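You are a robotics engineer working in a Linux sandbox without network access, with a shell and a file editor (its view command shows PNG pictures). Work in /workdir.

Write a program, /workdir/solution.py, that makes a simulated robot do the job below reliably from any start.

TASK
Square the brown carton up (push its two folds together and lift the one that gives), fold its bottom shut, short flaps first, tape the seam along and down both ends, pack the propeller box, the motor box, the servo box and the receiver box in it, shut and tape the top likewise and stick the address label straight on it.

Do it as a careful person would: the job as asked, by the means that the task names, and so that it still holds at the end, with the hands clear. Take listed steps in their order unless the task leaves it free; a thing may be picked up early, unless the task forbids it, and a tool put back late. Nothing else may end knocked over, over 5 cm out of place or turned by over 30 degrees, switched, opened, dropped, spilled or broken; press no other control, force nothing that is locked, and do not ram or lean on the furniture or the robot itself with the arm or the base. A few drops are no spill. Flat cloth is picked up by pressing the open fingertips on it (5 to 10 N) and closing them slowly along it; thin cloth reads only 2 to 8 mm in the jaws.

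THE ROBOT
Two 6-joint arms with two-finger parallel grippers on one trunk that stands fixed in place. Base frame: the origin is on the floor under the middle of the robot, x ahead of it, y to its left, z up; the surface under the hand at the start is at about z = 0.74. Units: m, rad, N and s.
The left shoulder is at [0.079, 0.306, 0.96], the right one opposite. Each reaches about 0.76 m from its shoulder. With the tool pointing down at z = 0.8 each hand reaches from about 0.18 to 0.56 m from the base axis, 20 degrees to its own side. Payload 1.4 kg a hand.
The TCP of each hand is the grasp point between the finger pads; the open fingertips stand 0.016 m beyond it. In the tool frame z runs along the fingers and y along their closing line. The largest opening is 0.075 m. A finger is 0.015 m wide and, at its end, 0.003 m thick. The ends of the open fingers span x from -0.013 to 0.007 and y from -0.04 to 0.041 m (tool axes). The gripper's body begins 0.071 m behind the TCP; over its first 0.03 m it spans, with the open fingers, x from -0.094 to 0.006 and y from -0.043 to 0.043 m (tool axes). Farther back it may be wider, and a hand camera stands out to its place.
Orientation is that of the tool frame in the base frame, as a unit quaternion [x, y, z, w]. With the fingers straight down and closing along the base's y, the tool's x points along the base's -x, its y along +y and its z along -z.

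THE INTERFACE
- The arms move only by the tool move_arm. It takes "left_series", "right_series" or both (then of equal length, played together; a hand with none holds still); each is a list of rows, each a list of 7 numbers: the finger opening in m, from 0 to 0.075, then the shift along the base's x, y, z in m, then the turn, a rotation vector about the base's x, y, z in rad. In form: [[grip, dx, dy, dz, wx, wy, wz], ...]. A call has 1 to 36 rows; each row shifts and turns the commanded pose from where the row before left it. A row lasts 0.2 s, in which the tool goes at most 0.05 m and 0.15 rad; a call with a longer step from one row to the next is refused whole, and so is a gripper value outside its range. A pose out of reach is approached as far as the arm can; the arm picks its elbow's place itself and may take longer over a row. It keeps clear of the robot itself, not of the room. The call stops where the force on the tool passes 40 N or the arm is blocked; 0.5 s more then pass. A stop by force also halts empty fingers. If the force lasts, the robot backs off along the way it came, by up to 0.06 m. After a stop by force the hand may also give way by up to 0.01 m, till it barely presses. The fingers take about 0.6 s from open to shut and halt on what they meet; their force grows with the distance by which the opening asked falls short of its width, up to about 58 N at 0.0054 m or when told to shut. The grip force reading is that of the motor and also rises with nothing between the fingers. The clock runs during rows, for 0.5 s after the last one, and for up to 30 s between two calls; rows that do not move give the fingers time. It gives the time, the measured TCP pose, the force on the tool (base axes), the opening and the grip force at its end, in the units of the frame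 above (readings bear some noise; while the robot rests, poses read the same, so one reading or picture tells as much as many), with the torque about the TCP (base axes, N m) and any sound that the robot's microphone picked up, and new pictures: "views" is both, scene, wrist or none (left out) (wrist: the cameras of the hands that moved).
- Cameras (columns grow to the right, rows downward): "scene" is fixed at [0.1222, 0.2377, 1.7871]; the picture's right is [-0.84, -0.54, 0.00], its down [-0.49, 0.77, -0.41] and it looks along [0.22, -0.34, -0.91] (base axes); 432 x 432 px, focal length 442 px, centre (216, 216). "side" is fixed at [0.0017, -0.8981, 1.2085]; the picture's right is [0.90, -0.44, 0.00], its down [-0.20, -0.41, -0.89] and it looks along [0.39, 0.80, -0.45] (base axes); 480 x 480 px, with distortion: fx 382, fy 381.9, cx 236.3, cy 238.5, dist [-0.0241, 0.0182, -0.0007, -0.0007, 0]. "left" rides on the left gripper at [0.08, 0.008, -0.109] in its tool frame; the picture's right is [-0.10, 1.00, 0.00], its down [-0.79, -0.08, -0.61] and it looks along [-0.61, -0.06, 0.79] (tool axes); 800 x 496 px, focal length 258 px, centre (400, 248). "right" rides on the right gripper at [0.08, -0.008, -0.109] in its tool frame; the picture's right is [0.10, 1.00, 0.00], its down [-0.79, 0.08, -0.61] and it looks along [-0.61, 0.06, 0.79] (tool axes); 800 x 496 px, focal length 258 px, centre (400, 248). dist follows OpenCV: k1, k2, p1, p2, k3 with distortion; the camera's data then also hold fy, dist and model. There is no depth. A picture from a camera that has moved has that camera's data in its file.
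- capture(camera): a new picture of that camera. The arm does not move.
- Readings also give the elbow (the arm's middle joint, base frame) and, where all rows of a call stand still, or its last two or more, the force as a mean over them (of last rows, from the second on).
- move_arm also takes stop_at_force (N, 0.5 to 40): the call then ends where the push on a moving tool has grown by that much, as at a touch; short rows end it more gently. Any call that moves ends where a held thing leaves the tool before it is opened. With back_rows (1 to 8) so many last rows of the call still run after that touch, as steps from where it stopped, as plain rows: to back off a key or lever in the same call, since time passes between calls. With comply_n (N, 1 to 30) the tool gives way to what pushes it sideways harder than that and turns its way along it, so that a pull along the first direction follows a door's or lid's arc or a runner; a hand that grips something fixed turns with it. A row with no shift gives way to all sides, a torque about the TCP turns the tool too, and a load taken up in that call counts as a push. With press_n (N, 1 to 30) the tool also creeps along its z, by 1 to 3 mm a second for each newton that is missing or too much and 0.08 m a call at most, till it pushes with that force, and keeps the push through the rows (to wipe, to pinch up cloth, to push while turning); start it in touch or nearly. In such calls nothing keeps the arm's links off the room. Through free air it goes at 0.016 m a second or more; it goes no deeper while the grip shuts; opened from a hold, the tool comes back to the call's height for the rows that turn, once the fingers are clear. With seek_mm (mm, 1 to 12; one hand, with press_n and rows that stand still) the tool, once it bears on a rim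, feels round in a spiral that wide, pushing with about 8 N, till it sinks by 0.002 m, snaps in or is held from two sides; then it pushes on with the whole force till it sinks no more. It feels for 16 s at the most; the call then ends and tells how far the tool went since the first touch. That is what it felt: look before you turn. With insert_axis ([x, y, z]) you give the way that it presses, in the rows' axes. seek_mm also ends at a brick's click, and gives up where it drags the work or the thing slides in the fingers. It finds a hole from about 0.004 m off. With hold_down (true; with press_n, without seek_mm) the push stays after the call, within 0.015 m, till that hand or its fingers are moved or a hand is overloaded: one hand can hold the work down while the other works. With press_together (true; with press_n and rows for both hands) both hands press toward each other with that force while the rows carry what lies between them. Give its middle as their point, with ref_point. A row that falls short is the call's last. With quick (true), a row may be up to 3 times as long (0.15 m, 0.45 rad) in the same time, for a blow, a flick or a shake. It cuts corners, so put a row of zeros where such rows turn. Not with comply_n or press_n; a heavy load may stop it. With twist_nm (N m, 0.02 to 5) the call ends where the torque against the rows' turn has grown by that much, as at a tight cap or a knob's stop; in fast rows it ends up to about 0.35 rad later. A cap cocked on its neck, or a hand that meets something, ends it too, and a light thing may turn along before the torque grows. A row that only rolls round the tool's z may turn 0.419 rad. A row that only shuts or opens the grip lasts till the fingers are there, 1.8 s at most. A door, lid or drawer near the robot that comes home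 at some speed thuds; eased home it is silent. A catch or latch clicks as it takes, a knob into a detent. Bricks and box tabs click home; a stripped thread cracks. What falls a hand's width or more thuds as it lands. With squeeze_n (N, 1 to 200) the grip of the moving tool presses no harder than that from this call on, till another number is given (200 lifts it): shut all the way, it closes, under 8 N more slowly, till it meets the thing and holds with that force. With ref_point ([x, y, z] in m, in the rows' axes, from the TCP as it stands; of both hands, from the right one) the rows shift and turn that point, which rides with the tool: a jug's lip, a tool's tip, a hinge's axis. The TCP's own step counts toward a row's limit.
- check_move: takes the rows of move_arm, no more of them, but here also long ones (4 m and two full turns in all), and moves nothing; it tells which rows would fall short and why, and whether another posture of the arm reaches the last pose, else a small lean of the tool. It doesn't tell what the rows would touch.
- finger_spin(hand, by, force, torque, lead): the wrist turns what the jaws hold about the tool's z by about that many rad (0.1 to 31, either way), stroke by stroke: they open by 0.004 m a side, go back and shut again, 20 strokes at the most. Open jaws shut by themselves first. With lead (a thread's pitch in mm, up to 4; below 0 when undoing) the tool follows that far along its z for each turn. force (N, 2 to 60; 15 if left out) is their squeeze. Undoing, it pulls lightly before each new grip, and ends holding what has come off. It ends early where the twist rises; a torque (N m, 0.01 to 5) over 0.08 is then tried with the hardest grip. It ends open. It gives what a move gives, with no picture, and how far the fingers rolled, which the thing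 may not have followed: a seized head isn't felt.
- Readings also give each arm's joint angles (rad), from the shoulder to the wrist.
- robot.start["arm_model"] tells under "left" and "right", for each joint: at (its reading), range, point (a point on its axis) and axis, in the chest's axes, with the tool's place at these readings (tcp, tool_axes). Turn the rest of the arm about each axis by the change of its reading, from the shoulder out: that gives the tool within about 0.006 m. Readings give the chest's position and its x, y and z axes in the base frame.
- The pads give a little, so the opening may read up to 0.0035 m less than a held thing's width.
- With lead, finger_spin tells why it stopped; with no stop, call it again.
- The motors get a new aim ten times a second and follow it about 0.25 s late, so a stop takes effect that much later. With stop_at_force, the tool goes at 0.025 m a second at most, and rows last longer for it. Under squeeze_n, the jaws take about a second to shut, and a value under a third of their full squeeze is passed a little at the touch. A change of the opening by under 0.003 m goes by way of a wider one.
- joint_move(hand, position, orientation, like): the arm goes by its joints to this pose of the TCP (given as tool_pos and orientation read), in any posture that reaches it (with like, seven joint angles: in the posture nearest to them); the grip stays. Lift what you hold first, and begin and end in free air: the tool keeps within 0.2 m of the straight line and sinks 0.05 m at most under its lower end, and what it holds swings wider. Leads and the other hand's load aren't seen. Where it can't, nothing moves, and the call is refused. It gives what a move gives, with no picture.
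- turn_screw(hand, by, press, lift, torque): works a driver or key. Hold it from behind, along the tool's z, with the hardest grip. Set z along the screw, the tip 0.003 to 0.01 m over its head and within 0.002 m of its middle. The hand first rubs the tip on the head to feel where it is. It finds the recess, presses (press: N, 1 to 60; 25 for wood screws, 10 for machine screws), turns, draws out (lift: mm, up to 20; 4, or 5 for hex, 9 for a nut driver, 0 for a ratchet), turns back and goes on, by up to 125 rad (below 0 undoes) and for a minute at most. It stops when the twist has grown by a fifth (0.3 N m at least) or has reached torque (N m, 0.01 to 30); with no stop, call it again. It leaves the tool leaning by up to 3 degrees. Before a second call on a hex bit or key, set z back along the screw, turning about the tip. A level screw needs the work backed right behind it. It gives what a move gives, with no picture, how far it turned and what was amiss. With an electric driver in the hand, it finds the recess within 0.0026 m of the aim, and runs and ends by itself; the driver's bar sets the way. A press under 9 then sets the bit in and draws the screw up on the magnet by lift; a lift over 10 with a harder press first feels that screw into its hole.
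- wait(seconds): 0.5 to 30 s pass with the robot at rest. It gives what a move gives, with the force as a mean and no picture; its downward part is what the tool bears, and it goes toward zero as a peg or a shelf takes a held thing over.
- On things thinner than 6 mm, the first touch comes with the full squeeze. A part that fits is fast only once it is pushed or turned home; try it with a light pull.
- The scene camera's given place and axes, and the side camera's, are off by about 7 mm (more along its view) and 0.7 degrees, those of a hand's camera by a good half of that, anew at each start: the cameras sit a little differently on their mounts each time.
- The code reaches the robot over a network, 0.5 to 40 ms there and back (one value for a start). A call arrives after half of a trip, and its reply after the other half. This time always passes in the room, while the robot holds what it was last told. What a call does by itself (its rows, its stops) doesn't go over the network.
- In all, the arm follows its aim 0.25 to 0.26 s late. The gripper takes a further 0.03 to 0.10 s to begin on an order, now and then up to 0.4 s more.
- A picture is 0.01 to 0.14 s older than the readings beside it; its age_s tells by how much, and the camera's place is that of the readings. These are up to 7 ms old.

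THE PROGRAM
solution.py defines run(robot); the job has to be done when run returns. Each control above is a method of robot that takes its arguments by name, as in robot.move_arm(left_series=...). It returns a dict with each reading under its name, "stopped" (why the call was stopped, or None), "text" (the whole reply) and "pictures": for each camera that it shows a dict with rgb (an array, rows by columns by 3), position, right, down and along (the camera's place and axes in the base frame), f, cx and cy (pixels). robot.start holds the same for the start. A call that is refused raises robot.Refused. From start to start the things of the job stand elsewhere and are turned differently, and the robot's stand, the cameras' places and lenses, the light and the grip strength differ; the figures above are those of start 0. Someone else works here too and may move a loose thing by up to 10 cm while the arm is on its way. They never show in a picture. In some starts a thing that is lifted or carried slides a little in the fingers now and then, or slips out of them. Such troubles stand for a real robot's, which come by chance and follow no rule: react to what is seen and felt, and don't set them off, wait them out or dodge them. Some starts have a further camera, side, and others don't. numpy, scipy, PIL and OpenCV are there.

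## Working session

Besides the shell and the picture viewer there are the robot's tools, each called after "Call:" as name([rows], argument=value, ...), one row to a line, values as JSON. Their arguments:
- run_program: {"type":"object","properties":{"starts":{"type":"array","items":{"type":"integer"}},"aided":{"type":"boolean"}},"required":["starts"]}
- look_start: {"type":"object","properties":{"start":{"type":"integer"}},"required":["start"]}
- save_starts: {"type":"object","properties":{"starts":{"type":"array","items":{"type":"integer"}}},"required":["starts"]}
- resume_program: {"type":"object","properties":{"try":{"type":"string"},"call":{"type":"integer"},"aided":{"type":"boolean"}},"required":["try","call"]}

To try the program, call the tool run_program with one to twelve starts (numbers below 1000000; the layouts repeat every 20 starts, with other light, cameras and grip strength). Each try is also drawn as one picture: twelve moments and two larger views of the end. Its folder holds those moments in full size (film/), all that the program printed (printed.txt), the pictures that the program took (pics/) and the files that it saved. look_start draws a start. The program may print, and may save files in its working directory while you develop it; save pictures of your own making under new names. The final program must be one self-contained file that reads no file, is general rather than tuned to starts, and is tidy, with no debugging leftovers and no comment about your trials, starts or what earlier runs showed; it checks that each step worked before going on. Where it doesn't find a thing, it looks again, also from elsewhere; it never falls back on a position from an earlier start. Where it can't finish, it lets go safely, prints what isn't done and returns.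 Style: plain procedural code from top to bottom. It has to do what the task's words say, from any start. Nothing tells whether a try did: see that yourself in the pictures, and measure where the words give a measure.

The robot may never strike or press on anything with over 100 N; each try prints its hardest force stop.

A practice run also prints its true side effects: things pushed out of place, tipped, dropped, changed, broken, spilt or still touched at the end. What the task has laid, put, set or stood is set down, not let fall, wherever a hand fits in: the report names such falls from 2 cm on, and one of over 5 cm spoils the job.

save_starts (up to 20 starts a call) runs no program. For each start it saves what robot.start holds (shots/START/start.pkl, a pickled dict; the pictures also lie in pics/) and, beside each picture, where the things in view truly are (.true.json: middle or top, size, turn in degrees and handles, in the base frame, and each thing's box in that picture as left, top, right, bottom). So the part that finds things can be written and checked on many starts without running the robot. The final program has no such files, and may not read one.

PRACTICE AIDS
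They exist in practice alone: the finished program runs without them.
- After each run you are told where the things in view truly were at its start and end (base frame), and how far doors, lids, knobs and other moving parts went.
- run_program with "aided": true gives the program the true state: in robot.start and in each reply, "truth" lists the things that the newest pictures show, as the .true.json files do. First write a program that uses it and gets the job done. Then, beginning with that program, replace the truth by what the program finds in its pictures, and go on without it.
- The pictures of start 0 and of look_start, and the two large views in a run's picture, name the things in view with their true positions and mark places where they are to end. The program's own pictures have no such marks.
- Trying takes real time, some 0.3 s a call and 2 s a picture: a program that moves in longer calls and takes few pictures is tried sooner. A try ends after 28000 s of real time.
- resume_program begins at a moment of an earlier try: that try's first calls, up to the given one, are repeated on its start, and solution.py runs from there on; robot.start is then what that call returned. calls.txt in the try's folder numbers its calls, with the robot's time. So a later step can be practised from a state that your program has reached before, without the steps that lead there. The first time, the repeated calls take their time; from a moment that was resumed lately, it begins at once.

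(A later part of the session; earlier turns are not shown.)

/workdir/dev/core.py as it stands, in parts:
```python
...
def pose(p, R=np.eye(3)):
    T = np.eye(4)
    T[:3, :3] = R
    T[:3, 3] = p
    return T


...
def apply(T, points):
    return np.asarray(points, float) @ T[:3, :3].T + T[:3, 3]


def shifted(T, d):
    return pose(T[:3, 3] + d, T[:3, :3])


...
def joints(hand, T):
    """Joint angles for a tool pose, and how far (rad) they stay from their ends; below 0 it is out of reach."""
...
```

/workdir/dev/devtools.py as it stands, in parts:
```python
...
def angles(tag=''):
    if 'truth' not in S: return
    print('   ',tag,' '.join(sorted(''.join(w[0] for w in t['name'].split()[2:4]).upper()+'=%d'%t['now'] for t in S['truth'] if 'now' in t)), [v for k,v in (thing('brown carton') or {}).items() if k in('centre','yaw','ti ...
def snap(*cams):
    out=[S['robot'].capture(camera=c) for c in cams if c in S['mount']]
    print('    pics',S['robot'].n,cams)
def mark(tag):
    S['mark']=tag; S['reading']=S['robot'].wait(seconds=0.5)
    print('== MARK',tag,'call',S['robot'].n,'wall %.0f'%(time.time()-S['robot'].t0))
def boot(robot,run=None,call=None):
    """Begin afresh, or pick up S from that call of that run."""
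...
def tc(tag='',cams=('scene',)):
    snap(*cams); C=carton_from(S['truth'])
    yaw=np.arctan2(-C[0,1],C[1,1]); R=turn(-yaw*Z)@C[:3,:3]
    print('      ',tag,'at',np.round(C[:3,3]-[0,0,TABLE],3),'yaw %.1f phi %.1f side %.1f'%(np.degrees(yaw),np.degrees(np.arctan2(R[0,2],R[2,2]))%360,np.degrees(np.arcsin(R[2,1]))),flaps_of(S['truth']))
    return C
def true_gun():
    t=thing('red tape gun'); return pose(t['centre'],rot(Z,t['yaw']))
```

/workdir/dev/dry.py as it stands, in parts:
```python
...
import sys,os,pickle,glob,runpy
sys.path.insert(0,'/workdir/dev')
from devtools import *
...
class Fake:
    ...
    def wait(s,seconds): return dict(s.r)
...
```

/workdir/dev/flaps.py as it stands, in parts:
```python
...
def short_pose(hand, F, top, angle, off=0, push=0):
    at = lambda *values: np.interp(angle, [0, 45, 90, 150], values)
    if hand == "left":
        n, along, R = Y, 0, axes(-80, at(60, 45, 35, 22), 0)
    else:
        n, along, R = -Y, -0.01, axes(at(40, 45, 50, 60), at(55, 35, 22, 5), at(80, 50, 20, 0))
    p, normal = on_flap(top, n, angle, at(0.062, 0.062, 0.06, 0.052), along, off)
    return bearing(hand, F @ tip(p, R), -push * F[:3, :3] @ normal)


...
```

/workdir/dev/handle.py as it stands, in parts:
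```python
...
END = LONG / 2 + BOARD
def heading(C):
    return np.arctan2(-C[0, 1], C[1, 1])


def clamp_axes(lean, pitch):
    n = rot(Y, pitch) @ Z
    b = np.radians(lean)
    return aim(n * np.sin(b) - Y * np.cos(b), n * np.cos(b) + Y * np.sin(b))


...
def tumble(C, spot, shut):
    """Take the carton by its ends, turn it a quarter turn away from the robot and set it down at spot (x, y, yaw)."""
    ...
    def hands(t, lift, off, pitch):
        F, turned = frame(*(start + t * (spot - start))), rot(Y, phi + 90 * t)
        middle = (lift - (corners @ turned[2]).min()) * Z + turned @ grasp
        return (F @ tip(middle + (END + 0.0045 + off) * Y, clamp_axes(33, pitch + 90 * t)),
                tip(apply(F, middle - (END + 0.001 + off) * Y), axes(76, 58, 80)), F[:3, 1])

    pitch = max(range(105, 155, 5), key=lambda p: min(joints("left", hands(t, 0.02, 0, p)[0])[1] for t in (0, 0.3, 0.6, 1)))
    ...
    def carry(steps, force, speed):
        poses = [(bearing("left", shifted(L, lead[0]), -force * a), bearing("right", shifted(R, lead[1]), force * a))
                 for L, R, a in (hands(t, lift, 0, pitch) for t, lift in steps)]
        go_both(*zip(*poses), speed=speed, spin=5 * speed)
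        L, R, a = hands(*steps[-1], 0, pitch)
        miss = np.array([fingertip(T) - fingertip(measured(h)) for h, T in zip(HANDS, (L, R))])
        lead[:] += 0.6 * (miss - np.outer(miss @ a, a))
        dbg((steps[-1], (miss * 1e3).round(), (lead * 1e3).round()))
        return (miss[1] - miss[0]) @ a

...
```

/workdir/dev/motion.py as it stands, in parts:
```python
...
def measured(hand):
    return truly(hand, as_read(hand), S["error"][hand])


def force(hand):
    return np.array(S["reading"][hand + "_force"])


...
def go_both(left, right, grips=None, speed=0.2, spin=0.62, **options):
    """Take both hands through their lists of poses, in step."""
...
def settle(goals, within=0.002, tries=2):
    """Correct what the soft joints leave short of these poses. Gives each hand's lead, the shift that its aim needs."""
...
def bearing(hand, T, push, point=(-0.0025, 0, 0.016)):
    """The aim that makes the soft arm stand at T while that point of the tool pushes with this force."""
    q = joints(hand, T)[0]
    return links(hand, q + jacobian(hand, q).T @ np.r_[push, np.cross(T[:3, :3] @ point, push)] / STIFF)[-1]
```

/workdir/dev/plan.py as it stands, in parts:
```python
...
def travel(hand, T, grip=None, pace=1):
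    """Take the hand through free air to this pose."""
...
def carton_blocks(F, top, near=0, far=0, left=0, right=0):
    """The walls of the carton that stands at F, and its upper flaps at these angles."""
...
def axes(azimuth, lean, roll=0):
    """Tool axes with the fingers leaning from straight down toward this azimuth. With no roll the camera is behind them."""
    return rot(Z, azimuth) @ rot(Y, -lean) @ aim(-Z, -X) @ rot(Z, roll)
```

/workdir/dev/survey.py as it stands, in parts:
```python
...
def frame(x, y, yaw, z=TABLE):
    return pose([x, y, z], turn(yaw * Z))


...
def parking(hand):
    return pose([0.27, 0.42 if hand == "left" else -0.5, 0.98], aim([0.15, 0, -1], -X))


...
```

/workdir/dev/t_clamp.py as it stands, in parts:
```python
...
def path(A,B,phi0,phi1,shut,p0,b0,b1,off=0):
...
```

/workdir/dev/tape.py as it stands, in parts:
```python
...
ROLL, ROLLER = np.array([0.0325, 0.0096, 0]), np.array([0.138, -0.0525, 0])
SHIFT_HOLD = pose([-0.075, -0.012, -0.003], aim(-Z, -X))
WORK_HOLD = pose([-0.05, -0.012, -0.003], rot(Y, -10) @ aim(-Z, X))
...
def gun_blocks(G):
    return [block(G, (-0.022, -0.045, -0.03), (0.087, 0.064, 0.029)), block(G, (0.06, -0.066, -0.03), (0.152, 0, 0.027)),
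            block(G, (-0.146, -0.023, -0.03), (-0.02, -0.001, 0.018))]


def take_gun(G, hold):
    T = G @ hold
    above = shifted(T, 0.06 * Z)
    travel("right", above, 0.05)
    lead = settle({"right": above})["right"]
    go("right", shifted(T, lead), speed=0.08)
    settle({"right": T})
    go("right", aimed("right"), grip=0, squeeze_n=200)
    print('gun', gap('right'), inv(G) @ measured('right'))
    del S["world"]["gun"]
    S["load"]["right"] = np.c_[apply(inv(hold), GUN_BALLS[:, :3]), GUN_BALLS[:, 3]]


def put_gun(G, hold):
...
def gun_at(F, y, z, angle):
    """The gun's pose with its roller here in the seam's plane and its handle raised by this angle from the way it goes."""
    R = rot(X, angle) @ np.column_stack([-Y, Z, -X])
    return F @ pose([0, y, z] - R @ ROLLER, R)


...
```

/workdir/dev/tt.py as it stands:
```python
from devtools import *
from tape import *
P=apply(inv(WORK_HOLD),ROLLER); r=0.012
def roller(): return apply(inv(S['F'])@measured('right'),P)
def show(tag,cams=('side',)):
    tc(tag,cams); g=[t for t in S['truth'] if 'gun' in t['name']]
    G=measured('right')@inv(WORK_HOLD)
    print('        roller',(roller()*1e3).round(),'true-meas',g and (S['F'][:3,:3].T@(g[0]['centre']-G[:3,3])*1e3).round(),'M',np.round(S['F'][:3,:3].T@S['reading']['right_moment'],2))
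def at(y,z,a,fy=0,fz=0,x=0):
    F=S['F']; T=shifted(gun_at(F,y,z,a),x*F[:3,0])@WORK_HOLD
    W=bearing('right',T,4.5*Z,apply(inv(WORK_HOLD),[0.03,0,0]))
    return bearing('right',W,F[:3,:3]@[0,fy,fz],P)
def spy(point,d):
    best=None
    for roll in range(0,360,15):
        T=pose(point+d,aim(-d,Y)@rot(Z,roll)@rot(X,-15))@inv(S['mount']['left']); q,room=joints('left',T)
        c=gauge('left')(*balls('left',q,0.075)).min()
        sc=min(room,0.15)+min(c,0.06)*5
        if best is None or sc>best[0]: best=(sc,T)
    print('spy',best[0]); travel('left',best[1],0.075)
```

View /workdir/tmp/m.png

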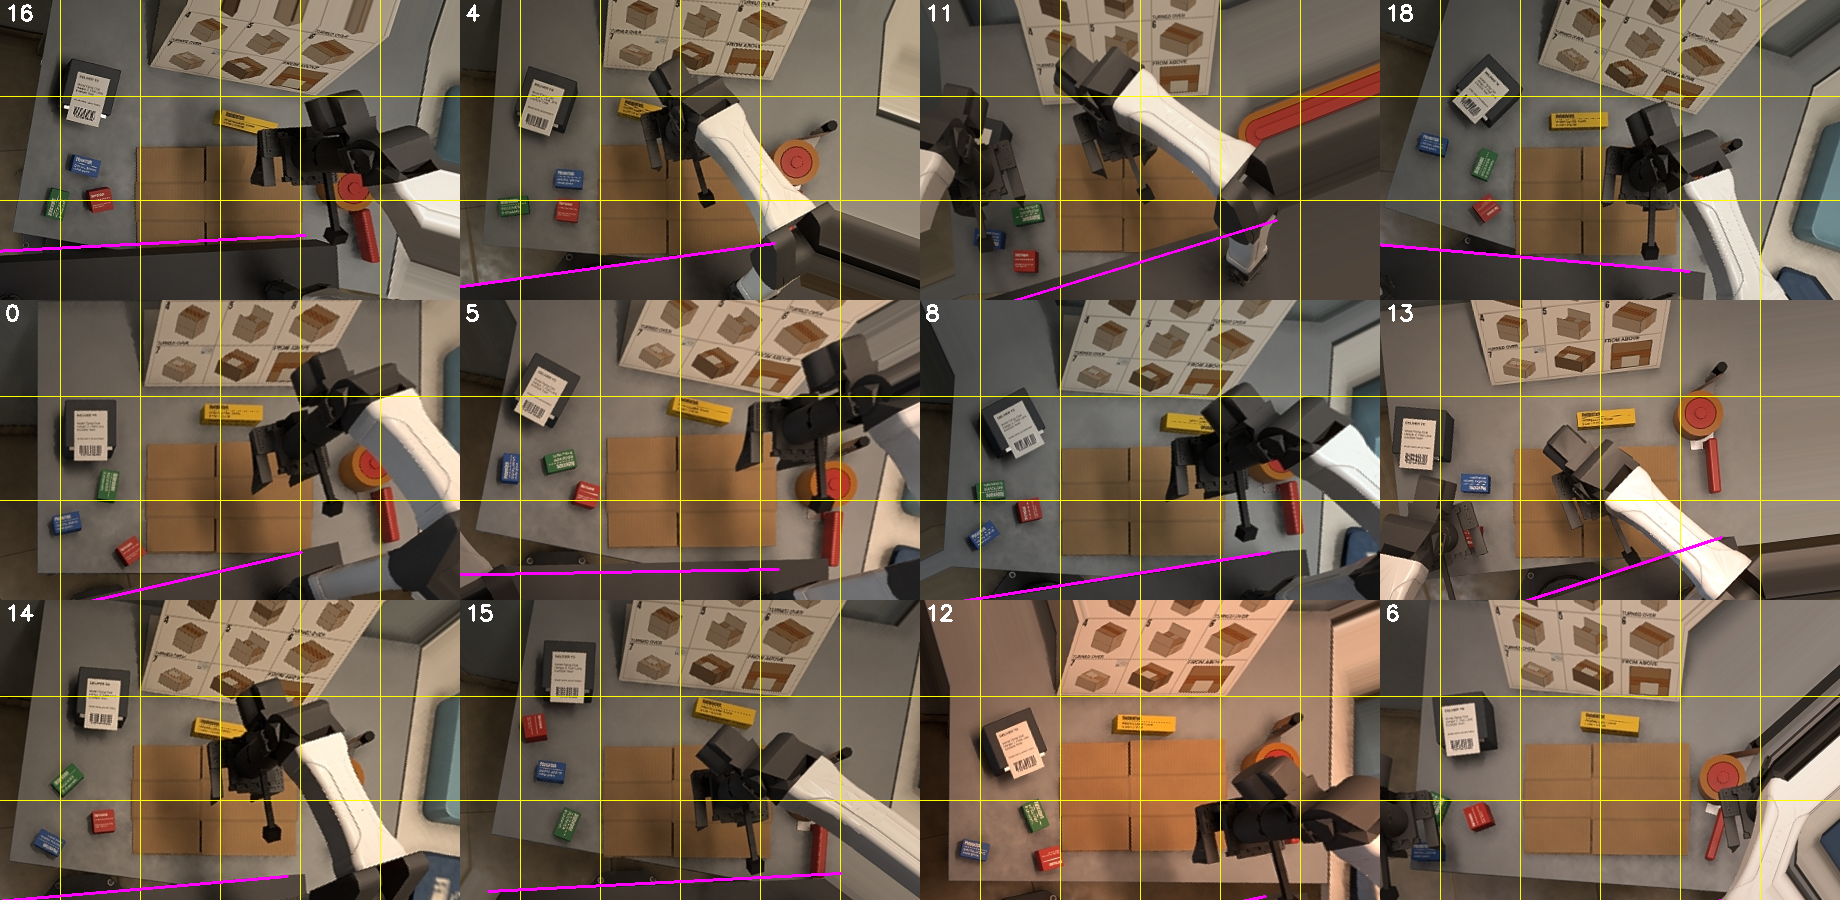

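```bash
cd /workdir; python3 - <<'E'
s=open('dev/handle.py').read()
s=s.replace("""        return (F @ tip(middle + (END + 0.0045 + off) * Y, clamp_axes(33, pitch + 90 * t)),
                tip(apply(F, middle - (END + 0.001 + off) * Y), axes(76, 58, 80)), F[:3, 1])
""","""        return (F @ tip(middle + (END + 0.0045 + off) * Y, clamp_axes(33, pitch + 90 * t)),
                tip(apply(F, middle - (END + 0.001 + off) * Y), axes(max(76, np.degrees(heading(F)) + 50), 58, 80)), F[:3, 1])
""")
s=s.replace("        dbg((steps[-1], (miss * 1e3).round(), (lead * 1e3).round()))\n","")
open('dev/handle.py','w').write(s)
s=open('dev/flaps.py').read()
s=s.replace("n, along, R = -Y, -0.01, axes(at(40, 45, 50, 60), at(55, 35, 22, 5), at(80, 50, 20, 0))","n, along, R = -Y, -0.01, axes(at(34, 39, 44, 50), at(55, 35, 22, 5), at(80, 50, 20, 0))")
s+='''

def crease(place, F, top, angles, push, seconds):
    """Bend a pair of flaps through these angles, hold them there so that the creases set, and let them come back."""
    ready = {h: place(h, F, top, 0, 0.02) for h in HANDS}
    for hand in HANDS[::-1]:
        travel(hand, ready[hand], 0)
    settle(ready)
    go_both(*[[place(h, F, top, a, 0, push * min(1, a / 30)) for a in angles] for h in HANDS], speed=0.06)
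    S["reading"] = S["robot"].wait(seconds=seconds)
    go_both(*[[place(h, F, top, a) for a in np.linspace(angles[-1], angles[-1] / 3, 5)[1:]] for h in HANDS], speed=0.09)
'''
open('dev/flaps.py','w').write(s)
s=open('dev/tape.py').read()
s=s.replace("    print('gun', gap('right'), inv(G) @ measured('right'))\n","")
s+='''

def carton_held(F, top, height, push=0):
    return bearing("left", F @ tip([0.05, 0.035, top + BOARD + 0.004 + height], axes(-120, 45, -35)), push * (0.15 * F[:3, 1] - Z))


def press_down(place, F, top, opening, push):
    """Lower the left hand onto the carton's top till it bears on it with this force."""
    above = place(F, top, 0.06)
    travel("left", above, opening)
    lead = settle({"left": above})["left"]
    go("left", *[shifted(place(F, top, h, p), lead) for h, p in ((0.035, 0), (0.015, 4), (0, 5), (0, push))], speed=0.05)


def let_up(place, F, top):
    go("left", place(F, top, 0.01), place(F, top, 0.05), speed=0.1)


def tape_seam(F, top):
    """Roll the tape up the right end, along the seam and down the left end, and cut it."""
    up, hold, lead = top + BOARD, S["hold"], np.zeros(3)
    low = 26 if top > 0.15 else 34
    roller, middle = apply(inv(hold), [ROLLER, ROLL])

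    def at(y, z, facing, angle, push, off=0):
        """The aim that presses the roller on this point of the carton, whose normal is tilted to the left by facing."""
        normal = rot(X, -facing) @ Z
        T = gun_at(F, *([y, z] + (0.012 + off) * normal[1:]), angle) @ hold
        T = bearing("right", shifted(T, F[:3, :3] @ lead), 4.5 * Z, middle)
        return bearing("right", T, -push * F[:3, :3] @ normal, roller)

    def roll(*steps, speed=0.04):
        go("right", *[at(*step) for step in steps], speed=speed, spin=0.4)
        now = apply(inv(F) @ measured("right"), roller)
        lead[0] -= 0.7 * now[0]
        dbg(steps[-1], now, lead)
        return now

    travel("right", at(-END, up - 0.06, -90, 120, 0, 0.04), pace=0.7)
    press_down(flaps_held, F, top, 0.06, 13)
    lead[2] = up - 0.06 - roll((-END, up - 0.06, -90, 120, 0, 0.015))[2]
    roll((-END, up - 0.06, -90, 120, 0, 0.004))
    roll((-END, up - 0.06, -90, 120, 8))
    roll((-END, up - 0.02, -90, 120, 8))
    lead[2] = 0
    roll((-END, up, -75, 115, 8), (-END, up, -45, 107, 8), (-END, up, -10, 98, 8), (-END + 0.02, up, 0, 88, 9))
    roll((-0.07, up, 0, 82, 9))
    roll((-0.04, up, 0, 80, 9))
    let_up(flaps_held, F, top)
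    travel("left", parking("left"))
    roll((0.02, up, 0, 60, 9))
    roll((0.08, up, 0, low, 8))
    dbg('top')
    press_down(carton_held, F, top, 0, 18)
    dbg('held')
    roll((END, up, 10, low, 8), (END, up, 45, low, 8), (END, up, 80, low, 8), (END, up - 0.025, 90, low, 8), speed=0.03)
    roll((END, up - 0.065, 90, low, 8), speed=0.03)
    roll((END, up - 0.065, 90, low, 0))
    let_up(carton_held, F, top)
    travel("left", parking("left"))
    roll((END, up - 0.065, 90, 66, 1))
    roll((END, up - 0.04, 90, 66, 0, 0.06), (END, up + 0.06, 90, 70, 0, 0.06), speed=0.1)
'''
open('dev/tape.py','w').write(s)
E
cat > solution.py <<'E'
import sys; sys.path.insert(0,'/workdir/dev')
from tt import *
import tape
def standing(tag,*flaps):
    C=tc(tag); F=S['F']=frame(*C[:2,3],heading(C)); S['world']['carton']=carton_blocks(F,0.1863,*flaps); return F
def run(robot):
    boot(robot,'021',90); robot=S['robot']; top=0.1863; robot.quiet=True
    G=pose([0.3497,-0.4614,0.769],rot(Z,-13))
    tumble(tc(),np.array([0.37,-0.15,np.radians(30)]),False)
    F=standing('up') if 'dry' not in os.getcwd() else frame(0.37,-0.15,0.52); mark('up')
    crease(short_pose,F,top,(0,15,30,50,70,90,110,130,150),3,20); F=standing('short',0,0,85,85) if 'dry' not in os.getcwd() else F; mark('short')
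    crease(long_pose,F,top,(0,10,20,35,50,70,90),5,25); F=standing('long',53,53,90,90) if 'dry' not in os.getcwd() else F; mark('long')
    travel('left',parking('left')); travel('right',pose([0.3,-0.46,0.93],aim(-Z,-X)),OPEN); snap('right')
    if 'dry' not in os.getcwd(): G=true_gun()
    S['world']['gun']=gun_blocks(G)
    for d in range(0,90,5):
        G2=G@pose(ROLL)@pose([0,0,0],rot(Z,d))@pose(-ROLL)
        if joints('right',G2@WORK_HOLD)[1]>0.15: break
    take_gun(G,SHIFT_HOLD)
    go('right',shifted(G@SHIFT_HOLD,0.025*Z),speed=0.06)
    go('right',shifted(G2@SHIFT_HOLD,0.025*Z),speed=0.1)
    put_gun(G2,SHIFT_HOLD); snap('right')
    G2=S['G']=true_gun() if 'dry' not in os.getcwd() else G2
    take_gun(G2,WORK_HOLD); S['hold']=WORK_HOLD
    go('right',shifted(G2@WORK_HOLD,0.05*Z),speed=0.06); mark('gun')
    def dbg(*a):
        print(*[np.round(v,3) for v in a if not isinstance(v,str)],S['reading'].get('heard'))
        if isinstance(a[0],str): show(a[0],('scene','side')); mark(a[0])
    tape.dbg=dbg
    tape_seam(F,top); mark('taped')
    F=standing('taped',90,90,90,90)
    travel('right',shifted(G2@WORK_HOLD,0.1*Z),pace=0.7)
    spy(apply(F,[0,END,top-0.03]),F[:3,:3]@[0.1,0.22,0.1]); show('spy',('left','side','scene'))
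E
python3 dev/dry.py 021 90; grep "red tape" runs/032*/log.txt
```

```text
0.008] None
[ -0.124   0.17  -90.    120.      8.   ] [-0.008 -0.067  0.206] [ 0.022  0.    -0.008] None
[-0.104  0.19   0.    88.     9.   ] [ 0.002 -0.097  0.182] [0.02 0.   0.  ] None
[-0.07  0.19  0.   82.    9.  ] [-0.007 -0.061  0.176] [0.025 0.    0.   ] None
[-0.04  0.19  0.   80.    9.  ] [-0.006 -0.034  0.173] [0.03 0.   0.  ] None
[ 0.02  0.19  0.   60.    9.  ] [0.008 0.02  0.179] [0.024 0.    0.   ] None
[ 0.08  0.19  0.   26.    8.  ] [0.029 0.1   0.18 ] [0.004 0.    0.   ] None
None
    pics 150 ('scene', 'side')
       top at [ 0.384 -0.153  0.089] yaw -13.4 phi 90.1 side 0.5 

t('dry run ok, t =',S['reading']['t'],file=out)
    ~~~~~~~~~~~~~~~~~~~~~~~~~~~~~~~~~~~~~~~~~~~~~^^^^^^^^
  File "/workdir/solution.py", line 30, in run
    tape_seam(F,top); mark('taped')
    ~~~~~~~~~^^^^^^^
  File "/workdir/dev/tape.py", line 99, in tape_seam
    dbg('top')
    ~~~^^^^^^^
  File "/workdir/solution.py", line 28, in dbg
    if isinstance(a[0],str): show(a[0],('scene','side')); mark(a[0])
                             ~~~~^^^^^^^^^^^^^^^^^^^^^^^
  File "/workdir/dev/tt.py", line 8, in show
    print('        roller',(roller()*1e3).round(),'true-meas',g and (S['F'][:3,:3].T@(g[0]['centre']-G[:3,3])*1e3).round(),'M',np.round(S['F'][:3,:3].T@S['reading']['right_moment'],2))
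                            ~~~~~~^^
  File "/workdir/dev/tt.py", line 4, in roller
    def roller(): return apply(inv(S['F'])@measured('right'),P)
                                   ~^^^^^
KeyError: 'F'

{'name': 'red tape gun', 'centre': [0.34, -0.461, 0.769], 'size': [0.307, 0.125, 0.058], 'yaw': -3.0, 'tilt': 0, 'foot_top_z': [0.74, 0.798], 'handles': [[0.246, -0.474, 0.769]]}
```

```bash
cd /workdir; ls; ls dev; cat solution.py; wc -l dev/*.py
```

```text
dev
pics
runs
shots
solution.py
start0
tmp
L
V
__pycache__
body.py
cam.py
clear.py
core.py
data.py
devtools.py
dry.py
fit.py
flaps.py
handle.py
mont.py
motion.py
off.py
old
plan.py
rd.py
survey.py
t_cal.py
t_cal3.py
t_cal4.py
t_cal5.py
t_cal6.py
t_clamp.py
t_flap.py
t_flat.py
t_gun.py
t_gun2.py
t_hold.py
t_lay.py
t_long.py
t_piv.py
t_short.py
t_top.py
t_tum.py
t_vp.py
tape.py
tt.py
import sys; sys.path.insert(0,'/workdir/dev')
from tt import *
import tape
def standing(tag,*flaps):
    C=tc(tag); F=S['F']=frame(*C[:2,3],heading(C)); S['world']['carton']=carton_blocks(F,0.1863,*flaps); return F
def run(robot):
    boot(robot,'021',90); robot=S['robot']; top=0.1863; robot.quiet=True
    G=pose([0.3497,-0.4614,0.769],rot(Z,-13))
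    tumble(tc(),np.array([0.37,-0.15,np.radians(30)]),False)
    F=standing('up') if 'dry' not in os.getcwd() else frame(0.37,-0.15,0.52); mark('up')
    crease(short_pose,F,top,(0,15,30,50,70,90,110,130,150),3,20); F=standing('short',0,0,85,85) if 'dry' not in os.getcwd() else F; mark('short')
    crease(long_pose,F,top,(0,10,20,35,50,70,90),5,25); F=standing('long',53,53,90,90) if 'dry' not in os.getcwd() else F; mark('long')
    travel('left',parking('left')); travel('right',pose([0.3,-0.46,0.93],aim(-Z,-X)),OPEN); snap('right')
    if 'dry' not in os.getcwd(): G=true_gun()
    S['world']['gun']=gun_blocks(G)
    for d in range(0,90,5):
        G2=G@pose(ROLL)@pose([0,0,0],rot(Z,d))@pose(-ROLL)
        if joints('right',G2@WORK_HOLD)[1]>0.15: break
    take_gun(G,SHIFT_HOLD)
    go('right',shifted(G@SHIFT_HOLD,0.025*Z),speed=0.06)
    go('right',shifted(G2@SHIFT_HOLD,0.025*Z),speed=0.1)
    put_gun(G2,SHIFT_HOLD); snap('right')
    G2=S['G']=true_gun() if 'dry' not in os.getcwd() else G2
    take_gun(G2,WORK_HOLD); S['hold']=WORK_HOLD
    go('right',shifted(G2@WORK_HOLD,0.05*Z),speed=0.06); mark('gun')
    def dbg(*a):
        print(*[np.round(v,3) for v in a if not isinstance(v,str)],S['reading'].get('heard'))
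        if isinstance(a[0],str): show(a[0],('scene','side')); mark(a[0])
    tape.dbg=dbg
    tape_seam(F,top); mark('taped')
    F=standing('taped',90,90,90,90)
    travel('right',shifted(G2@WORK_HOLD,0.1*Z),pace=0.7)
    spy(apply(F,[0,END,top-0.03]),F[:3,:3]@[0.1,0.22,0.1]); show('spy',('left','side','scene'))
   52 dev/body.py
   32 dev/cam.py
   39 dev/clear.py
  107 dev/core.py
   47 dev/data.py
   82 dev/devtools.py
   30 dev/dry.py
  118 dev/fit.py
   39 dev/flaps.py
   60 dev/handle.py
   25 dev/mont.py
  130 dev/motion.py
    8 dev/off.py
  114 dev/plan.py
   11 dev/rd.py
  210 dev/survey.py
   41 dev/t_cal.py
   30 dev/t_cal3.py
   12 dev/t_cal4.py
   28 dev/t_cal5.py
    7 dev/t_cal6.py
   31 dev/t_clamp.py
   13 dev/t_flap.py
   11 dev/t_flat.py
   22 dev/t_gun.py
   14 dev/t_gun2.py
   34 dev/t_hold.py
   18 dev/t_lay.py
   22 dev/t_long.py
   13 dev/t_piv.py
   23 dev/t_short.py
   14 dev/t_top.py
   27 dev/t_tum.py
   11 dev/t_vp.py
  108 dev/tape.py
   20 dev/tt.py
 1603 total
```

```bash
cd /workdir; cat dev/core.py dev/motion.py dev/plan.py
```

```text
import numpy as np
import cv2
from scipy.spatial.transform import Rotation
from scipy.optimize import least_squares

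TABLE = 0.74
OPEN = 0.075
HANDS = ("left", "right")
X, Y, Z = np.eye(3)
S = {}


def unit(v):
    v = np.asarray(v, float)
    return v / np.linalg.norm(v)


def turn(vec):
    return cv2.Rodrigues(np.asarray(vec, float))[0]


def rot(axis, degrees):
    return turn(unit(axis) * np.radians(degrees))


def rotvec(R):
    return Rotation.from_matrix(R).as_rotvec()


def pose(p, R=np.eye(3)):
    T = np.eye(4)
    T[:3, :3] = R
    T[:3, 3] = p
    return T


def inv(T):
    return pose(-T[:3, :3].T @ T[:3, 3], T[:3, :3].T)


def apply(T, points):
    return np.asarray(points, float) @ T[:3, :3].T + T[:3, 3]


def shifted(T, d):
    return pose(T[:3, 3] + d, T[:3, :3])


def aim(z, x):
    """Tool axes with the fingers along z and the camera side toward x."""
    z = unit(z)
    y = unit(np.cross(z, x))
    return np.column_stack([np.cross(y, z), y, z])


def blend(A, B, s):
    return pose(A[:3, 3] + s * (B[:3, 3] - A[:3, 3]), turn(s * rotvec(B[:3, :3] @ A[:3, :3].T)) @ A[:3, :3])


def apart(A, B):
    return np.linalg.norm(B[:3, 3] - A[:3, 3]), np.linalg.norm(rotvec(B[:3, :3] @ A[:3, :3].T))


BASE = {"left": np.array([0.06, 0.3, 0.96]), "right": np.array([0.06, -0.3, 0.96])}
WRIST = np.array([-0.0445, 0.0, -0.1665])
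UPPER, FORE, KINK, NECK = 0.264, 0.2523, 0.2403, 0.074
LIMITS = np.array([[-2.5, 2.5], [-1.536, 2.059], [0.035, 3.054], [-1.536, 1.536], [-1.536, 1.536], [-2.059, 2.059]])


def joints(hand, T):
    """Joint angles for a tool pose, and how far (rad) they stay from their ends; below 0 it is out of reach."""
    w = apply(T, WRIST) - BASE[hand]
    yaw = np.arctan2(w[1], w[0])
    R = turn(-yaw * Z) @ T[:3, :3]
    side = np.arcsin(np.clip(R[1, 2], -1, 1))
    pitch = np.arctan2(R[0, 2], R[2, 2])
    if pitch < -0.5:
        pitch += 2 * np.pi
    local = (turn(pitch * Y) @ turn(-side * X)).T @ R
    roll = np.arctan2(local[1, 0], local[0, 0])
    r = np.hypot(w[0], w[1]) - 0.02 - NECK * np.sin(pitch)
    h = w[2] - NECK * np.cos(pitch)
    c = (r * r + h * h - UPPER ** 2 - FORE ** 2) / (2 * UPPER * FORE)
    bend = np.arccos(np.clip(c, -1, 1))
    shoulder = np.arctan2(r, h) - np.arctan2(FORE * np.sin(bend), UPPER + FORE * np.cos(bend))
    q = np.array([yaw, shoulder, bend + KINK, pitch - shoulder - bend - KINK, side, roll])
    room = min((q - LIMITS[:, 0]).min(), (LIMITS[:, 1] - q).min(), (0.97 - c) * 2)
    return q, room


def links(hand, q):
    """Shoulder, elbow, the two wrist points and the tool pose for these joint angles."""
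    Rz = turn(q[0] * Z)
    shoulder = BASE[hand] + Rz @ (0.02 * X)
    elbow = shoulder + Rz @ turn(q[1] * Y) @ (UPPER * Z)
    first = elbow + Rz @ turn((q[1] + q[2] - KINK) * Y) @ (FORE * Z)
    R = Rz @ turn((q[1] + q[2] + q[3]) * Y)
    second = first + R @ (NECK * Z)
    R = R @ turn(-q[4] * X) @ turn(q[5] * Z)
    return shoulder, elbow, first, second, pose(second - R @ WRIST, R)


def jacobian(hand, q):
    """How the TCP's place and turn change with each joint."""
    T = links(hand, q)[-1]
    near = [links(hand, q + 1e-5 * e)[-1] for e in np.eye(6)]
    return np.column_stack([np.r_[N[:3, 3] - T[:3, 3], rotvec(N[:3, :3] @ T[:3, :3].T)] / 1e-5 for N in near])
from cam import *


class Trouble(Exception):
    """A step did not work."""


def as_read(hand, reading=None):
    r = reading or S["reading"]
    return pose(r[hand + "_tool_pos"], Rotation.from_quat(r[hand + "_orientation"]).as_matrix())


def truly(hand, T, error):
    """Where the tool is when it reads T. error holds six joint offsets and a shift."""
    return shifted(links(hand, joints(hand, T)[0] + error[:6])[-1], error[6:])


def to_read(hand, T):
    error = S["error"][hand]
    return links(hand, joints(hand, shifted(T, -error[6:]))[0] - error[:6])[-1]


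def measured(hand):
    return truly(hand, as_read(hand), S["error"][hand])


def force(hand):
    return np.array(S["reading"][hand + "_force"])


def gap(hand):
    return S["reading"][hand + "_finger_gap"]


def aimed(hand):
    return truly(hand, S["sent"][hand], S["error"][hand])


def begin(robot):
    S.update(robot=robot, reading=robot.start, error={h: np.zeros(9) for h in HANDS}, grey={}, world={}, load={h: np.zeros((0, 4)) for h in HANDS})
    S["sent"] = {h: as_read(h) for h in HANDS}
    S["grip"] = {h: min(OPEN, gap(h)) for h in HANDS}
    S["mount"] = {h: inv(as_read(h)) @ view_of(robot.start["pictures"][h])["T"] for h in HANDS}
    S["mount"].update({c: view_of(p)["T"] for c, p in robot.start["pictures"].items() if c not in HANDS})


def line(A, B, speed=0.2, spin=0.62):
    """The poses, one a row, that lead from A to B."""
    d, a = apart(A, B)
    n = max(1, int(np.ceil(max(d / (0.2 * speed), a / (0.2 * spin)) - 1e-6)))
    return [blend(A, B, (i + 1) / n) for i in range(n)]


def route(hand, stops, speed=0.2, spin=0.62):
    rows, last = [], aimed(hand)
    for T in stops:
        rows += line(last, T, speed, spin)
        last = T
    return rows


def play(paths, grips=None, **options):
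    """Play one pose a row for each hand in paths. Tells whether all rows ran."""
    n = max(len(p) for p in paths.values())
    paths = {h: list(p) + [p[-1]] * (n - len(p)) for h, p in paths.items()}
    grips = {h: np.broadcast_to((grips or {}).get(h, S["grip"][h]), n) for h in paths}
    for h, path in paths.items():
        if min(joints(h, T)[1] for T in path) < -0.08:
            raise Trouble(f"the {h} hand cannot reach that far {min((joints(h, T)[1], i, len(path), list(joints(h, T)[0].round(2))) for i, T in enumerate(path))}")
    for i in range(0, n, 36):
        series = {}
        for h, path in paths.items():
            rows, last = [], S["sent"][h]
            for T, g in zip(path[i:i + 36], grips[h][i:]):
                T = to_read(h, T)
                d, a = apart(last, T)
                T = blend(last, T, min(1, 0.0499 / (d + 1e-9), 0.1499 / (a + 1e-9)))
                rows.append([float(v) for v in (g, *(T[:3, 3] - last[:3, 3]), *rotvec(T[:3, :3] @ last[:3, :3].T))])
                last = T
            series[h + "_series"] = rows
            S["sent"][h], S["grip"][h] = last, rows[-1][0]
        S["reading"] = r = S["robot"].move_arm(**series, **options)
        if r["stopped"] or "short by" in r["text"]:
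            for h in paths:
                S["sent"][h] = as_read(h)
            return False
    return True


def go(hand, *stops, grip=None, speed=0.2, spin=0.62, **options):
    return play({hand: route(hand, stops, speed, spin)}, None if grip is None else {hand: grip}, **options)


def go_both(left, right, grips=None, speed=0.2, spin=0.62, **options):
    """Take both hands through their lists of poses, in step."""
    paths, last = {h: [] for h in HANDS}, {h: aimed(h) for h in HANDS}
    for pair in zip(left, right):
        n = max(len(line(last[h], T, speed, spin)) for h, T in zip(HANDS, pair))
        for h, T in zip(HANDS, pair):
            paths[h] += [blend(last[h], T, (i + 1) / n) for i in range(n)]
            last[h] = T
    return play(paths, grips, **options)


def settle(goals, within=0.002, tries=2):
    """Correct what the soft joints leave short of these poses. Gives each hand's lead, the shift that its aim needs."""
    for _ in range(tries):
        paths = {}
        for h, T in goals.items():
            now, A = measured(h), aimed(h)
            d, a = apart(now, T)
            if d > within or a > 0.03:
                paths[h] = line(A, pose(A[:3, 3] + T[:3, 3] - now[:3, 3], T[:3, :3] @ now[:3, :3].T @ A[:3, :3]))
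        if paths:
            play(paths)
    return {h: aimed(h)[:3, 3] - T[:3, 3] for h, T in goals.items()}


def tip(point, R):
    """The tool pose that has the fingertips' middle at this point."""
    return pose(point - R @ [-0.0025, 0, 0.016], R)


STIFF = np.array([250, 250, 200, 12, 14, 9])


def bearing(hand, T, push, point=(-0.0025, 0, 0.016)):
    """The aim that makes the soft arm stand at T while that point of the tool pushes with this force."""
    q = joints(hand, T)[0]
    return links(hand, q + jacobian(hand, q).T @ np.r_[push, np.cross(T[:3, :3] @ point, push)] / STIFF)[-1]
from survey import *

MARGIN = 0.025
FINGER = np.array([[-0.0025, 0.002, 0.009, 0.008], [-0.005, 0.004, -0.005, 0.011], [-0.003, 0.006, -0.022, 0.011], [-0.022, 0.006, -0.024, 0.012],
                   *[[x, 0.01, -0.043, 0.012] for x in (-0.004, -0.022, -0.04)], *[[x, 0.008, -0.062, 0.014] for x in np.linspace(-0.085, -0.004, 5)]])
PALM = np.array([*[[x, y, -0.08, 0.021] for x in (-0.06, -0.03) for y in (-0.025, 0, 0.025)], *[[-0.0445, 0, z, 0.033] for z in (-0.11, -0.14, -0.17)],
                 [0.092, 0, -0.123, 0.027], *[[x, 0, -0.13, 0.012] for x in (0.005, 0.03, 0.055)]])
GIRTH = np.r_[0.033, 0.035, 0.035, [0.042] * 8]


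def block(T, lo, hi):
    """A box to keep clear of, given by two corners in the frame T."""
    return inv(T @ pose(np.add(lo, hi) / 2)), np.abs(np.subtract(hi, lo)) / 2


def balls(hand, q, opening):
    """Middles and radii of spheres that cover the arm, the hand and what it holds."""
    shoulder, elbow, first, second, T = links(hand, q)
    finger = FINGER + [0, opening / 2, 0, 0]
    own = np.vstack([finger, finger * [1, -1, 1, 1], PALM, S["load"][hand]])
    out = np.cross(unit(second - first), [-np.sin(q[0]), np.cos(q[0]), 0])
    arm = [second, second + 0.06 * out, (first + second) / 2, *np.linspace(first, elbow, 6), *np.linspace(elbow, shoulder, 4)[1:3]]
    return np.vstack([apply(T, own[:, :3]), arm]), np.r_[own[:, 3], GIRTH]


def gauge(hand, ignore=()):
    """A function that tells how far spheres stay from the things known and from the other arm."""
    blocks = [b for name, part in S["world"].items() if name not in ignore for b in part]
    frames, halves = np.array([b[0][:3] for b in blocks]), np.array([b[1] for b in blocks])
    other = HANDS[hand == "left"]
    centres, sizes = balls(other, joints(other, aimed(other))[0], gap(other))

    def distance(points, radii):
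        d = np.abs(np.einsum("bij,pj->pbi", frames[:, :, :3], points) + frames[:, :, 3]) - halves
        d = (np.linalg.norm(np.maximum(d, 0), axis=2) + np.minimum(d.max(2), 0)).min(1)
        if other not in ignore:
            d = np.minimum(d, (np.linalg.norm(points[:, None] - centres, axis=2) - sizes).min(1))
        return d - radii

    return distance


def way(hand, q0, q1, opening):
    """Joint angles that lead from q0 to q1 clear of everything, or None."""
    distance = gauge(hand)
    ends = [(p, distance(p, r)) for p, r in (balls(hand, q, opening) for q in (q0, q1))]
    lever = np.array([0.5, 0.5, 0.45, 0.25, 0.2, 0.12]) + 0.2 * bool(len(S["load"][hand]))

    def free(a, b):
        s, length = 0, np.linalg.norm((b - a) * lever) + 1e-9
        while True:
            p, r = balls(hand, a + s * (b - a), opening)
            need = np.min([d - 0.002 + 0.15 * np.linalg.norm(p - at, axis=1) for at, d in ends], 0)
            spare = (distance(p, r) - np.minimum(need, MARGIN)).min()
            if spare < 0 or s == 1:
                return spare >= 0
            s = min(1, s + (0.01 + spare) / length)

    if free(q0, q1):
        return [q0, q1]
    chance, trees, found = np.random.default_rng(0), [[[q0]], [[q1]]], []
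    for i in range(3000):
        mine, others = trees[i % 2], trees[1 - i % 2]
        q = mine[chance.integers(len(mine))][-1] + chance.normal(0, chance.uniform(0.01, 0.1), 6) / lever
        q = np.clip(q, LIMITS[:, 0] + [0, 0, 0.5, 0, 0, 0] + 0.03, LIMITS[:, 1] - 0.03)
        a, b = (min(tree, key=lambda path: np.linalg.norm((path[-1] - q) * lever)) for tree in (mine, others))
        if free(a[-1], q):
            mine.append(a + [q])
            if free(q, b[-1]):
                found.append((a + [q] + b[::-1])[::1 - 2 * (i % 2)])
        if len(found) > 3 or (found and i > 400):
            break
    if not found:
        return None
    path = min(found, key=lambda p: np.linalg.norm(np.diff(p, axis=0) * lever, axis=1).sum())
    for _ in range(2):
        path, short = [a + s * (b - a) for a, b in zip(path, path[1:]) for s in (0, 0.5)] + path[-1:], []
        while len(path) > 1:
            short.append(path[0])
            path = path[next((k for k in range(len(path) - 1, 1, -1) if free(path[0], path[k])), 1):]
        path = (short + path)[::-1]
    return path


def travel(hand, T, grip=None, pace=1):
    """Take the hand through free air to this pose."""
    q, room = joints(hand, T)
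    path = way(hand, joints(hand, aimed(hand))[0], q, max(gap(hand), grip or 0)) if room > -0.05 else None
    if path is None:
        raise Trouble(f"the {hand} hand finds no free way")
    rows = [row for a, b in zip(path, path[1:]) for row in sweep(hand, a, b, pace)]
    if not play({hand: rows}, None if grip is None else {hand: grip}):
        raise Trouble(f"the {hand} hand was stopped on its way")


def carton_blocks(F, top, near=0, far=0, left=0, right=0):
    """The walls of the carton that stands at F, and its upper flaps at these angles."""
    blocks = []
    for n, half, width, angle in ((-X, WIDE, LONG, near), (X, WIDE, LONG, far), (Y, LONG, WIDE, left), (-Y, LONG, WIDE, right)):
        H = F @ pose(half / 2 * n + top * Z, np.column_stack([n, np.cross(Z, n), Z]))
        blocks += [block(H, (0, -width / 2 - BOARD, -top), (BOARD, width / 2 + BOARD, 0)),
                   block(H @ pose([0, 0, 0], rot(Y, -angle)), (0, -width / 2, 0), (BOARD, width / 2, FLAP))]
    return blocks


def room_blocks(K):
    """The table, the robot's stand and the leaflet behind the place where the flat carton lay."""
    return [block(np.eye(4), (-1, -2, 0.5), (2, 2, TABLE)), block(np.eye(4), BEAM[0], BEAM[-1]), block(np.eye(4), (-0.08, -0.03, 0.8), (-0.015, 0.03, 1.8)),
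            block(K @ pose([0.255, 0, 0], rot(Y, 18)), (0, -0.3, 0), (0.2, 0.3, 0.36))]


def axes(azimuth, lean, roll=0):
    """Tool axes with the fingers leaning from straight down toward this azimuth. With no roll the camera is behind them."""
    return rot(Z, azimuth) @ rot(Y, -lean) @ aim(-Z, -X) @ rot(Z, roll)
```

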